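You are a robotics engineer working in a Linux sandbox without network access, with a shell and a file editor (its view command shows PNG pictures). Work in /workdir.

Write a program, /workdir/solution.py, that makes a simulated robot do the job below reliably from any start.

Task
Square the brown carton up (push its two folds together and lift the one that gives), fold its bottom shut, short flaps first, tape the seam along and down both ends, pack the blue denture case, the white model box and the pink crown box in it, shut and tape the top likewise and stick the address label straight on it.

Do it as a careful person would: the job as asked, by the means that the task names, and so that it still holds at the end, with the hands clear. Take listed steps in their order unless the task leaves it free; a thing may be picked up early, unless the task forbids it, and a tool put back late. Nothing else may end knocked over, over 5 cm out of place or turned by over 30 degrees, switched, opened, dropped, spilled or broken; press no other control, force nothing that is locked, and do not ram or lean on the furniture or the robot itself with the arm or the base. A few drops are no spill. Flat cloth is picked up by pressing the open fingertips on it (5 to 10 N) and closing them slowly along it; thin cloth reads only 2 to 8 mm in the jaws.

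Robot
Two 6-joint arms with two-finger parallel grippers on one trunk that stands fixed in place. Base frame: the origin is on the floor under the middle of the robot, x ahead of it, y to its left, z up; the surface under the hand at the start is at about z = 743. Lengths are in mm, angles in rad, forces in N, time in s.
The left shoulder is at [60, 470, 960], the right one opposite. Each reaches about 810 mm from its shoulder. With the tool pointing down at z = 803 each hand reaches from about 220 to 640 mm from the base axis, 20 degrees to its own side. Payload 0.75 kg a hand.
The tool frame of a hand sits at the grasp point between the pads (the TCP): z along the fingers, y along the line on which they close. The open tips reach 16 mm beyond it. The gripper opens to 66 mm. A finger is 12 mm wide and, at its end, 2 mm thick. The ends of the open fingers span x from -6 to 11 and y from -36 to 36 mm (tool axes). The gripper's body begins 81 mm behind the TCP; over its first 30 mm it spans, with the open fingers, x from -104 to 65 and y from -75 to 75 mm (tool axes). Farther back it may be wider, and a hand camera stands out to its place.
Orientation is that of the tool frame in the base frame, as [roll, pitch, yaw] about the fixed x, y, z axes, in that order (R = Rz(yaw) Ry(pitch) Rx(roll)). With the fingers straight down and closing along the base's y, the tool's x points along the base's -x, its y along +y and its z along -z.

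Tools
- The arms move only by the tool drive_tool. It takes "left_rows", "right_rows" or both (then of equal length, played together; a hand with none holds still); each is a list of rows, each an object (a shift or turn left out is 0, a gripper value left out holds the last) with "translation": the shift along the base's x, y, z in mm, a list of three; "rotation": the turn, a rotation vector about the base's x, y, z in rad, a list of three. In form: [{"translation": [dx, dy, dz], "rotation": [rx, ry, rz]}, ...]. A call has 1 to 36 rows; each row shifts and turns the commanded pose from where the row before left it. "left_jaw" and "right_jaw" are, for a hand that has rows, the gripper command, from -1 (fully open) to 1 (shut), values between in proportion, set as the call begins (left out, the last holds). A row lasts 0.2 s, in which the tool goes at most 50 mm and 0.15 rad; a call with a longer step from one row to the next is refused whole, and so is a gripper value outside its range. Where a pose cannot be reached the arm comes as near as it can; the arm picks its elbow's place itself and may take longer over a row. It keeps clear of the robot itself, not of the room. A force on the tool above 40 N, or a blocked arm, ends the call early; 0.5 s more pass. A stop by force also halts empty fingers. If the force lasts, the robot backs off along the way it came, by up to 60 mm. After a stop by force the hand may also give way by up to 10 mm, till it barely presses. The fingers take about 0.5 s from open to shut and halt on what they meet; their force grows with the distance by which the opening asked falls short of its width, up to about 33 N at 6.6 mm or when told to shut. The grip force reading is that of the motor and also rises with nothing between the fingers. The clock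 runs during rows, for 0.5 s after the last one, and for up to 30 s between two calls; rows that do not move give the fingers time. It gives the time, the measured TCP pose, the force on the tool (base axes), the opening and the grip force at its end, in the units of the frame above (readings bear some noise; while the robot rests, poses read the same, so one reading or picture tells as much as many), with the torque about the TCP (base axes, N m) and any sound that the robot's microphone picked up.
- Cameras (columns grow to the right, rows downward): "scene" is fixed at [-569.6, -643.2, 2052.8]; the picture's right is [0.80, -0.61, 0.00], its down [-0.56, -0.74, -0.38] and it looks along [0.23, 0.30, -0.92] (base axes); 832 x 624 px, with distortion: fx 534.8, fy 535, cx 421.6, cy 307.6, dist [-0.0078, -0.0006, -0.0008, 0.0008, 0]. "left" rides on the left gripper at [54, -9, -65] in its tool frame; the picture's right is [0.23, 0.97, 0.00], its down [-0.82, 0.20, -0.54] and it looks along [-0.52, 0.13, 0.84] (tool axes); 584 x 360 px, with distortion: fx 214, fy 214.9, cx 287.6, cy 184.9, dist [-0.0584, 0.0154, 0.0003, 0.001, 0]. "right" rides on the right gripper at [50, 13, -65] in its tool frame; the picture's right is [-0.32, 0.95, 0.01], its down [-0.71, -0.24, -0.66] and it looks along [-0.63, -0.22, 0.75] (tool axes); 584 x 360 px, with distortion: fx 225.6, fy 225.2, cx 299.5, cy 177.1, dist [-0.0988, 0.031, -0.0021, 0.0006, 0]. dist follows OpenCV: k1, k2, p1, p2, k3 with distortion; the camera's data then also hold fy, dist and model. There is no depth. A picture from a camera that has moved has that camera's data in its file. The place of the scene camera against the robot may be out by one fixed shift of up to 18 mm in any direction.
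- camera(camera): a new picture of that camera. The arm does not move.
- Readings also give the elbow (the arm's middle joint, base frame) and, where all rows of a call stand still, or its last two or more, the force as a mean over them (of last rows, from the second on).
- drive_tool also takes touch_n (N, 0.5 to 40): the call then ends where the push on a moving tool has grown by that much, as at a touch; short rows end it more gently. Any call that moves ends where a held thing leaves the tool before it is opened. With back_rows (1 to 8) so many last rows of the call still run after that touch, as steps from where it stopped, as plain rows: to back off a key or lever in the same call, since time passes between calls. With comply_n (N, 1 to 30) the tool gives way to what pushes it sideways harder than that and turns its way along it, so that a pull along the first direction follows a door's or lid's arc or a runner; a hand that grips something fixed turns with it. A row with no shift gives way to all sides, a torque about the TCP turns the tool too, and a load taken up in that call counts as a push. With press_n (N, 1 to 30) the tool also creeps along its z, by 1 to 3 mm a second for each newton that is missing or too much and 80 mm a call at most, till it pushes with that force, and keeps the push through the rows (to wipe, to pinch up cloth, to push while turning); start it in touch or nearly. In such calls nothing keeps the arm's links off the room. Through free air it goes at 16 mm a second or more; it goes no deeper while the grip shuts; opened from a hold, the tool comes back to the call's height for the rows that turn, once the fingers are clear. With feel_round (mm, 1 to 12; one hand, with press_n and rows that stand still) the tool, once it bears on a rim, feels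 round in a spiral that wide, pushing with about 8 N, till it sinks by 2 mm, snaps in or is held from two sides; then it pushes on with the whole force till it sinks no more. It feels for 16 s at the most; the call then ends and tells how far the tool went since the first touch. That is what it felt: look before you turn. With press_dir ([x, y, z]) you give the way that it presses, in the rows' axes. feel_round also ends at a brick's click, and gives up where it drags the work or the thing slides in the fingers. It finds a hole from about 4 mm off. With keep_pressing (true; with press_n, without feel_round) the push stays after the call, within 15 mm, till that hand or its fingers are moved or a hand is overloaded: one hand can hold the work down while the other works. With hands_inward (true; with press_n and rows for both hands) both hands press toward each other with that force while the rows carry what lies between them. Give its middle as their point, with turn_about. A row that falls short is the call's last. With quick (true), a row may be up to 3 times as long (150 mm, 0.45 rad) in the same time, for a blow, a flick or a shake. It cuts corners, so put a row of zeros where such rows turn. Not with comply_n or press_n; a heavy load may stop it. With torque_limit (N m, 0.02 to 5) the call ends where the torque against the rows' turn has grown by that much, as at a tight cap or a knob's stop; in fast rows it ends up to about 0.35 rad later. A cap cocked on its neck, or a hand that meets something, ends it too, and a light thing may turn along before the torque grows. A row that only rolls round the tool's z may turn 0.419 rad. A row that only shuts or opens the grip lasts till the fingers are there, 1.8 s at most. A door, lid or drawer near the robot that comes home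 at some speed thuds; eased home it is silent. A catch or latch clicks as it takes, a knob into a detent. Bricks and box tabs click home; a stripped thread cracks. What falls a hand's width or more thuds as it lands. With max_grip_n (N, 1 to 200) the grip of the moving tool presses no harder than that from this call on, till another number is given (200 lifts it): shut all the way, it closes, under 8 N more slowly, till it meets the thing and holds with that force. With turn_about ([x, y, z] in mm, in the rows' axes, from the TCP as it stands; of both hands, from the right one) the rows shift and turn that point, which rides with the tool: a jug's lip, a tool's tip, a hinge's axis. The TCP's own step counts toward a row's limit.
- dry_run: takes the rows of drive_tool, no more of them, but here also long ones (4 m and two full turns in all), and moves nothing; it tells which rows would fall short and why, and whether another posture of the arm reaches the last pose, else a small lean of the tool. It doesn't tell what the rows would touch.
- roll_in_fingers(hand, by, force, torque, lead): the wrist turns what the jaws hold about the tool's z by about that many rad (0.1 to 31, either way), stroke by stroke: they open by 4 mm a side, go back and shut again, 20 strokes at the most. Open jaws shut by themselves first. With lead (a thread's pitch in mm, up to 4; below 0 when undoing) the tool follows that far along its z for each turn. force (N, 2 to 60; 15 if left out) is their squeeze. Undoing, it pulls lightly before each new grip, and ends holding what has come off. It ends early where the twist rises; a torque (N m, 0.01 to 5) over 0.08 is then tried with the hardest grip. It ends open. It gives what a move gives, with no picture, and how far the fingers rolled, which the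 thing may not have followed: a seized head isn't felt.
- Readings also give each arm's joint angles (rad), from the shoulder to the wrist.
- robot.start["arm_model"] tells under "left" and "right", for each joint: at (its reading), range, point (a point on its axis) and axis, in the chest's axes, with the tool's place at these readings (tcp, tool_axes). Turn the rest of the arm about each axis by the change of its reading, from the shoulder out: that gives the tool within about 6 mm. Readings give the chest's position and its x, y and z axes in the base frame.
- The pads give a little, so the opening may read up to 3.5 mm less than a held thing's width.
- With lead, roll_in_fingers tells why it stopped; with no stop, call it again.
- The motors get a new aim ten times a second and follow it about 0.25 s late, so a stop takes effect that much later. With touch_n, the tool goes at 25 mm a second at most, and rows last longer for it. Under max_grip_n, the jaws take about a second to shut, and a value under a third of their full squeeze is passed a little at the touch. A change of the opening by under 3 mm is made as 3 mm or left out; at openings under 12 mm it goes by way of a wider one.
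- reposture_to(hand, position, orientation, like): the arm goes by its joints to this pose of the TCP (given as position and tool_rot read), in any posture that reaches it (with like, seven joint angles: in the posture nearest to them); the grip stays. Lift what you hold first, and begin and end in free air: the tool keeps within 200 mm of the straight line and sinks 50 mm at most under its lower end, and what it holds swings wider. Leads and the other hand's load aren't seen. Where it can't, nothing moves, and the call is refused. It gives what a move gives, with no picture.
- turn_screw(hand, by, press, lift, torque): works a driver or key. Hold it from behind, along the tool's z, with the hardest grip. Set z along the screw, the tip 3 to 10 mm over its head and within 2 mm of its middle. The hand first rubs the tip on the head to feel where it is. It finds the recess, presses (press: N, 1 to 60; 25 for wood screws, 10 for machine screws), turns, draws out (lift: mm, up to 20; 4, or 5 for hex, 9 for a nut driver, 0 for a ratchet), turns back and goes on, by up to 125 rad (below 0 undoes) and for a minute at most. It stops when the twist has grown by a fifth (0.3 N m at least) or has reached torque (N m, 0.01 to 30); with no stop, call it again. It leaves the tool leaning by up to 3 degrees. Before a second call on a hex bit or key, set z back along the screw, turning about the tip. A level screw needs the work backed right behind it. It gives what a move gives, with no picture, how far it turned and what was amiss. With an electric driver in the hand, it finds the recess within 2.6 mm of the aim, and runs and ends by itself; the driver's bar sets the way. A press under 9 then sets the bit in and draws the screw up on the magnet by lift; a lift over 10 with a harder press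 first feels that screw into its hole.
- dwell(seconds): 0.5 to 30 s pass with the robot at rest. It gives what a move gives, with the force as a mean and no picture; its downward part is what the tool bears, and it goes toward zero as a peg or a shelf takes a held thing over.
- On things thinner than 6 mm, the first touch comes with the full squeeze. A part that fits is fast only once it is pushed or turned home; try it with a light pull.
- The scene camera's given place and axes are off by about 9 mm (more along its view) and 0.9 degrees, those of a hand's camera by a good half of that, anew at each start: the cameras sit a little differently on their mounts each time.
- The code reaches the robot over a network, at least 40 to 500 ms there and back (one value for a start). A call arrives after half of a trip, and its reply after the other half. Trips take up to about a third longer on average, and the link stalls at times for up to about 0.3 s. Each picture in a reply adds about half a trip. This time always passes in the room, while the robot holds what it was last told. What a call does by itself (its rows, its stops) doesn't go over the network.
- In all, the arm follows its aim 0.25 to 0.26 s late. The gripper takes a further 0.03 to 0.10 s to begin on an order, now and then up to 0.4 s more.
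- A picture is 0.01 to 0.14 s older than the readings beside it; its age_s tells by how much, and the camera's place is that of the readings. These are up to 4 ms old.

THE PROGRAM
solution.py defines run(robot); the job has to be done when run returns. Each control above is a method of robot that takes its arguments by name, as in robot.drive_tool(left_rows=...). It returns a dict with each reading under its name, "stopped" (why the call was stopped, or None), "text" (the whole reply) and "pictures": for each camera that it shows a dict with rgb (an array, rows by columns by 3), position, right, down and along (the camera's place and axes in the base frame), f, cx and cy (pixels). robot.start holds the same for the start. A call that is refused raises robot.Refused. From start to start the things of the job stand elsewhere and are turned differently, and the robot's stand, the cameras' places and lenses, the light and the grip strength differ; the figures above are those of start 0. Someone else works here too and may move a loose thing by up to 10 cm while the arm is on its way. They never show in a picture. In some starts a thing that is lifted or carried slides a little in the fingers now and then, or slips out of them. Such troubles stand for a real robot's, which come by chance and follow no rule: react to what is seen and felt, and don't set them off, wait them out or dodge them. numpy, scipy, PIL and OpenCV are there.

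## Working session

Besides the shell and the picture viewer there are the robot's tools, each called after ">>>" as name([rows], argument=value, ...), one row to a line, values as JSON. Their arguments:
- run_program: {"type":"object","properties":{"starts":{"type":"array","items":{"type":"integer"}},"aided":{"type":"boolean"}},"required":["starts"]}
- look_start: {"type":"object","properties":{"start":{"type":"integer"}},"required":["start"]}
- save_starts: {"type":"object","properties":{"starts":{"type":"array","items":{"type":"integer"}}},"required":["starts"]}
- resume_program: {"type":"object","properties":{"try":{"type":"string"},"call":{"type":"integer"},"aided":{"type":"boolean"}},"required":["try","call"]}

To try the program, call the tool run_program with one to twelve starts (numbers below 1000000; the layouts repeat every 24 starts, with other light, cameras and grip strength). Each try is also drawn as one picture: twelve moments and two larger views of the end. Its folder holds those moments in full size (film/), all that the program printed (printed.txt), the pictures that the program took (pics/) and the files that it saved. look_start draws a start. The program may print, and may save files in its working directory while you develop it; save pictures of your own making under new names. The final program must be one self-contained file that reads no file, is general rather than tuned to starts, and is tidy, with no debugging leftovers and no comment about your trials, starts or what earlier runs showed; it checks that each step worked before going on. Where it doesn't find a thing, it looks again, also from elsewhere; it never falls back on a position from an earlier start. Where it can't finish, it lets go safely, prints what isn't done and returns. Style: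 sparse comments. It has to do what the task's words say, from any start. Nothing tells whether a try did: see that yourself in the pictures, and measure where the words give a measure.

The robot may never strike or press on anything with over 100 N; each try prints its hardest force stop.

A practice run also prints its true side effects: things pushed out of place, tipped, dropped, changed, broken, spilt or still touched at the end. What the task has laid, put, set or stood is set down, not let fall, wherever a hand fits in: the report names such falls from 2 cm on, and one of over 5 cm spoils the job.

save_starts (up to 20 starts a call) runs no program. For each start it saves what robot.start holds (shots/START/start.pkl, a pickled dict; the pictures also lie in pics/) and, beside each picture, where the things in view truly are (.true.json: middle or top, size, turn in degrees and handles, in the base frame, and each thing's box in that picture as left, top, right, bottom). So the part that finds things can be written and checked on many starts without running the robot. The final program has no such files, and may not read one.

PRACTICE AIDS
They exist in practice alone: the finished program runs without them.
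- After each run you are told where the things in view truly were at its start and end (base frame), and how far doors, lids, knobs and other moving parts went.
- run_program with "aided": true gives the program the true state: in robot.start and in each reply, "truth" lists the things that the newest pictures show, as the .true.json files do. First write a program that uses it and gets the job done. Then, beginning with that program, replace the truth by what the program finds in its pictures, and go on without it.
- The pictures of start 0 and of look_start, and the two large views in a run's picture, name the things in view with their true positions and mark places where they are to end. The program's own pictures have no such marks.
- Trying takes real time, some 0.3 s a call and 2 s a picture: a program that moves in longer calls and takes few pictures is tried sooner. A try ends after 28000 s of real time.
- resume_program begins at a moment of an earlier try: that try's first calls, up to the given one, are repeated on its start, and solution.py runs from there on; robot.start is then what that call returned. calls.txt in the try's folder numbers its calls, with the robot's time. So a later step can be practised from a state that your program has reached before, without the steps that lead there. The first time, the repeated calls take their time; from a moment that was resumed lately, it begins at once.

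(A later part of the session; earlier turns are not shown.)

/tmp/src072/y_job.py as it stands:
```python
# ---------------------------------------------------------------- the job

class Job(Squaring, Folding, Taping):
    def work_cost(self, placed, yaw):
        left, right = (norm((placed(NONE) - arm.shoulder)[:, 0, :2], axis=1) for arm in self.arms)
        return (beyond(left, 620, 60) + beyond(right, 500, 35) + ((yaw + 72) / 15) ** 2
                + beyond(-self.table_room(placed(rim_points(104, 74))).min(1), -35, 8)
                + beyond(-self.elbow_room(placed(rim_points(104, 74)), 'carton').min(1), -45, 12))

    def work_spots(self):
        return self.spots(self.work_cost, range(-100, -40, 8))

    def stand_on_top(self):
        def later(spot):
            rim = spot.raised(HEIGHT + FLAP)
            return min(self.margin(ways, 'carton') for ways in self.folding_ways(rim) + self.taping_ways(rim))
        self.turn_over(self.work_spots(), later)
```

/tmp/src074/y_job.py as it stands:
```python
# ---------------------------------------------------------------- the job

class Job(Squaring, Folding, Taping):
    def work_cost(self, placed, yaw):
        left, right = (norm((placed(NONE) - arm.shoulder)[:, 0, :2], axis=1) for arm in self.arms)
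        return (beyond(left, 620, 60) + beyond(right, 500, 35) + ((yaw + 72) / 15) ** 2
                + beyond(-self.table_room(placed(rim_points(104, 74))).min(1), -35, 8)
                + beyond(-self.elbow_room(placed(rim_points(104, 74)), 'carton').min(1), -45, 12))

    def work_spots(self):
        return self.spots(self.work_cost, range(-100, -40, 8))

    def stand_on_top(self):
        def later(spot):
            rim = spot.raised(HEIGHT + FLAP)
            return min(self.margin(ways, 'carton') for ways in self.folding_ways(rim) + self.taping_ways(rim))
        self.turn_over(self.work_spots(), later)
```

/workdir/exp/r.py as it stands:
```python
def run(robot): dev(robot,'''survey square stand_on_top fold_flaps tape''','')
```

```bash
cd /workdir && wc -l src/*.py && cat go.sh mk.sh tr.sh dry2.sh
```

```text
   191 src/a_geom.py
   356 src/b_arm.py
    99 src/base0.py
   178 src/c_view.py
   129 src/d_fit.py
   195 src/e_things.py
   162 src/f_bench.py
   136 src/g_square.py
   173 src/h_fold.py
   237 src/i_tape.py
   176 src/j_pack.py
    77 src/k_label.py
    68 src/y_job.py
    81 src/z_dev.py
  2258 total
#!/bin/sh
# go.sh 'steps' [state] : builds a dev solution
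cd /workdir; ( [ -f exp/more.py ] && cat exp/more.py; echo "def run(robot): dev(robot,'''$1''','$2')" ) > exp/r.py; ./mk.sh r
#!/bin/sh
# mk.sh [exp]: builds solution.py from src/[a-y]_*.py (+ dev harness and an experiment)
cd /workdir; cat src/[a-y]_*.py > solution.py
[ -n "$1" ] && cat src/z_dev.py exp/$1.py >> solution.py
python3 -m py_compile solution.py
#!/bin/sh
# tr.sh run [pattern]: trace lines of the runs
cd /workdir; for d in runs/$1*; do echo "## $d"; grep -E '^#[0-9]+ (>|REFUSED|   stopped)' $d/log.txt | grep -E "${2:-.}" | sed 's/^#//; s/ > / /; s/; the commanded.*//; s/(the readings.*//' | cut -c1-150; done
#!/bin/bash
# dry2.sh 'steps' [flags]: all 24 layouts on two CPUs
cd /workdir; export OMP_NUM_THREADS=1; s="$1"; shift
python3 dry.py "$s" $(seq 0 11) "$@" > /tmp/d1 2>&1 & python3 dry.py "$s" $(seq 12 23) "$@" > /tmp/d2 2>&1; wait
cat /tmp/d1 /tmp/d2 | sed -E 's/ +/ /g; s/ calls.*cpu/ cpu/; s/left/L/g; s/right/R/g; s/turn to|pack |\. ?/ /g; s/[][]//g; s/ +/ /g' | awk '/^[0-9]+ sim/{print $0 b; b=""; next}{b=b " |" $0} END{print b}'
```

```bash
cd /workdir && cat src/y_job.py src/z_dev.py
```

```text
# ---------------------------------------------------------------- the job

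YAWS = range(-94, -60, 6)


class Job(Squaring, Folding, Taping, Packing, Labelling):
    def room_cost(self, placed, yaw, border=35, flaps=0):
        outline = placed(rim_points(104, 74 + flaps / 2) - EY * flaps / 2)
        return (((yaw + 79) / 15) ** 2 + beyond(-self.table_room(placed(rim_points(104, 74))).min(1), -border, 8)
                + beyond(-self.elbow_room(outline, 'carton').min(1), -45, 12))

    def work_spots(self, **room):
        return self.spots(lambda placed, yaw: self.room_cost(placed, yaw, **room)
                          + beyond(distance(self.left, placed(NONE)[:, 0]), 640, 60)
                          + beyond(distance(self.right, placed(NONE)[:, 0]), 490, 35), YAWS)

    def packing_spots(self, arm, reach):
        def cost(placed, yaw):
            gaps = [norm(placed(rim_points(104, 74)) - box.x[:3], axis=-1).min(1) for box in self.boxes]
            return (self.room_cost(placed, yaw, 5) + ((distance(arm, placed(NONE)[:, 0]) - reach) / 14) ** 2
                    + sum(beyond(-gap, -100, 20) for gap in gaps))
        return (spot for spot in self.spots(cost, YAWS[::2]) if distance(arm, spot.p) < 585)

    def work_margin(self, rim):
        return min([self.margin(ways, 'carton') for ways in self.folding_ways(rim)]
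                   + [self.margin(ways, 'carton', self.gun.name) for ways in self.taping_ways(rim)])

    def turn(self, spots, later):
        for _ in range(3):
            if self.carton.x[4] > SKEW:
                self.square()
            if self.turn_over(spots(), later):
                return
        raise Failed('the carton does not turn over')

    def stand_on_top(self):
        self.turn(self.work_spots, lambda spot: self.work_margin(spot.raised(HEIGHT + FLAP)))

    def lay_on_side(self):
        self.turn(lambda: self.work_spots(border=10, flaps=45), lambda spot: self.plan_turn(self.carton.turned(spot), spot)[1])

    def stand_upright(self):
        def fetching(blocks):
            lying, self.things['carton'] = self.things['carton'], blocks
            margins = [self.plan_fetching(box)[0][0] for box in self.boxes]
            self.things['carton'] = lying
            return vec(*margins)

        def later(spot):
            upright, outline = self.carton.turned(spot), spot @ rim_points(104, 74)
            margin = min(self.elbow_room(outline, 'carton').min() - 15, self.table_room(outline).min() + 25)
            return margin if margin < 0 else min(margin, 10 + min(fetching(upright.blocks(upright.x)) - unhindered))

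        unhindered = fetching([])
        self.turn(lambda: itertools.chain(itertools.islice(self.packing_spots(self.left, 565), 12),
                                          self.packing_spots(self.right, 415)), later)

    def make_closable(self):
        """Slides the packed carton to where both hands can shut it."""
        margin = lambda spot: min(self.work_margin(rim := spot.raised(HEIGHT + 2)), self.margin(self.labelling_ways(rim), 'carton'))
        for enough in (10, 3, 0):
            if margin(frame(self.carton.x)) < enough:
                spot, m = choose(self.work_spots(border=15), lambda s: min(margin(s), 4 * self.sliding_ways(s)[1]), 15)
                trace('turn to', 'slide', spot.p[:2], round(spot.yaw), round(m))
                self.attempt(lambda: self.clamp(self.sliding_ways(spot)[0]))
                self.put(self.carton, changed(self.carton.x, range(4), (*spot.p, spot.yaw)))
                self.locate_carton()
import pickle, time, os, sys, traceback
np.set_printoptions(precision=1, suppress=True, linewidth=170)
class Spy:
    def __init__(s, robot, n=0, T=None):
        s.r = robot; s.start = robot.start; s.Refused = robot.Refused; s.n = n; s.T = T or {}; s.now = {}; s.fresh = set(); s.t0 = time.time()
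        s.note(robot.start); s.last = robot.start; s.file = open('log.txt', 'w')
    def note(s, o):
        if o.get('truth') is not None:
            s.now = {t['name']: t for t in o['truth']}; s.T.update(s.now); s.fresh |= set(s.now)
    def log(s, *a): print('#%d' % s.n, *a, file=s.file, flush=True)
    def __getattr__(s, name):
        if name.startswith('__'): raise AttributeError(name)
        def f(**kw):
            s.n += 1
            try: o = getattr(s.r, name)(**kw)
            except s.Refused as e:
                s.log('REFUSED', name, e); raise
            s.note(o)
            if name in ('drive_tool', 'reposture_to'):
                s.last = o; s.fresh = set()
                extra = [l for l in o['text'].split('\n') if l and not l.startswith(('left_', 'right_', 'left joints', 'right joints', 'chest', 'time', 'stops so far'))]
                if extra: s.log('  ', ' | '.join(extra)[:200])
            return o
        return f
    def state(s):
        out = []
        for n, t in s.now.items():
            if 'carton' in n and 'leaflet' not in n and 'inside' not in n and t.get('size', [0])[0] < 250:
                n = ''.join('k' if w == 'back' else w[0] for w in n.split()[2:] if w != 'flap') or 'C'
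                if n in ('kw', 'rw') or abs(t.get('now', 9)) < 2: continue
                out.append('%s=%d' % (n, t['now']) if 'now' in t else '%s=%s y%d t%d' % (n, [int(v) for v in t['centre']], t['yaw'], t['tilt']))
        return ' '.join(sorted(out))
class Pk(pickle.Pickler):
    def persistent_id(s, o):
        if isinstance(o, type) and globals().get(o.__name__) is o and o is not Rotation: return o.__name__
        if isinstance(o, Spy): return '@robot'
class Un(pickle.Unpickler):
    def persistent_load(s, n): return globals().get('spy') if n == '@robot' else globals()[n]
def dump(o, name):
    with open(name, 'wb') as f: Pk(f, 4).dump(o)
def undump(name): return Un(open(name, 'rb')).load()
def trace(*a):
    if 'spy' not in globals(): return print(*a)
    if a[0] == 'bare': a = ('bare', *['%d..%d' % (g[0], g[-1]) for g in np.split(a[1], np.flatnonzero(np.diff(a[1]) > 4) + 1) if len(g)])
    spy.log('>', *a)
    if a[0] == 'FAILED': print(spy.n, *a)
View.__getstate__ = lambda s: {k: v for k, v in s.__dict__.items() if k not in ('tone', 'lines', 'features')}
def instrument():
    acc, pic = Bench.accept, Bench.pictures
    def accept(s, thing, x, score):
        if s.space is not None or score < .5: trace('see', thing.name.split()[0], ' '.join('%.0f' % v for v in x), '%.2f' % score, spy.state() if thing is s.carton else [(t['centre'], t['yaw']) for n, t in spy.now.items() if n.endswith(thing.name)])
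        return acc(s, thing, x, score)
    def pictures(s, *arms):
        v = pic(s, *arms); spy.now = {k: spy.T[k] for k in spy.fresh}
        if s.space is not None: dump((s, v, spy.now), 'v%d.pkl' % spy.n)
        return v
    note0 = Rig.note; map0 = Bench.map_table
    Bench.map_table = lambda s, views: (dump((s, views, spy.T, None), 'views.pkl'), map0(s, views))
    def note(s, reply, moved):
        goals = {a: a.goal for a in moved}; push = {a: a.push for a in moved}; ok = note0(s, reply, moved)
        if moved and s.space is not None:
            C = frame(s.carton.x) if s.carton.lying else s.carton.rim; I = lambda v: ','.join('%.0f' % k for k in v)
            at = [f for f in traceback.extract_stack() if f.name not in Rig.__dict__ and f.name[0] != '<'][-1]
            spy.log('%s:%d' % (at.name, at.lineno), *['%s tip %s lag %s push %s F %s w%.0f' % (a.name[0].upper(), I(C.inv() @ (a.pose @ (2.5, 0, 16))), I(C.R.T @ (goals[a].p - a.pose.p)), I(C.R.T @ push[a]), I(C.R.T @ a.force), a.width) for a in moved])
        return ok
    Bench.accept, Bench.pictures, Rig.note = accept, pictures, note
def dev(robot, steps, state=None):
    global spy
    spy = Spy(robot); instrument()
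    if state: job, spy.n, spy.T = undump('/workdir/runs/%s.pkl' % state)
    else: job = Job(spy)
    for step in steps.split():
        try: eval('job.' + step + '()' * ('(' not in step))
        except Failed as e: trace('FAILED', step, e, [f.name + ':%d' % f.lineno for f in traceback.extract_tb(e.__traceback__)[2:]]); dump((job, spy.n, spy.T), 'fail.pkl'); break
        dump((job, spy.n, spy.T), '%d.pkl' % spy.n); trace('==', step, 'cpu %.0f' % time.process_time())
    return job
def true_grip(job):
    t = spy.now.get('red tape gun') if 'spy' in globals() else None
    if not t: return ''
    c, h = job.right.pose.inv() @ vec(*t['centre']), job.right.pose.inv() @ vec(*t['handles'][0]); d = c - h
    return 'true swing %.0f pry %.0f h %s' % (deg(np.arctan2(d[2], -d[0])), deg(np.arcsin(d[1] / norm(d)) - np.arctan2(17, 93)), h.round())
```

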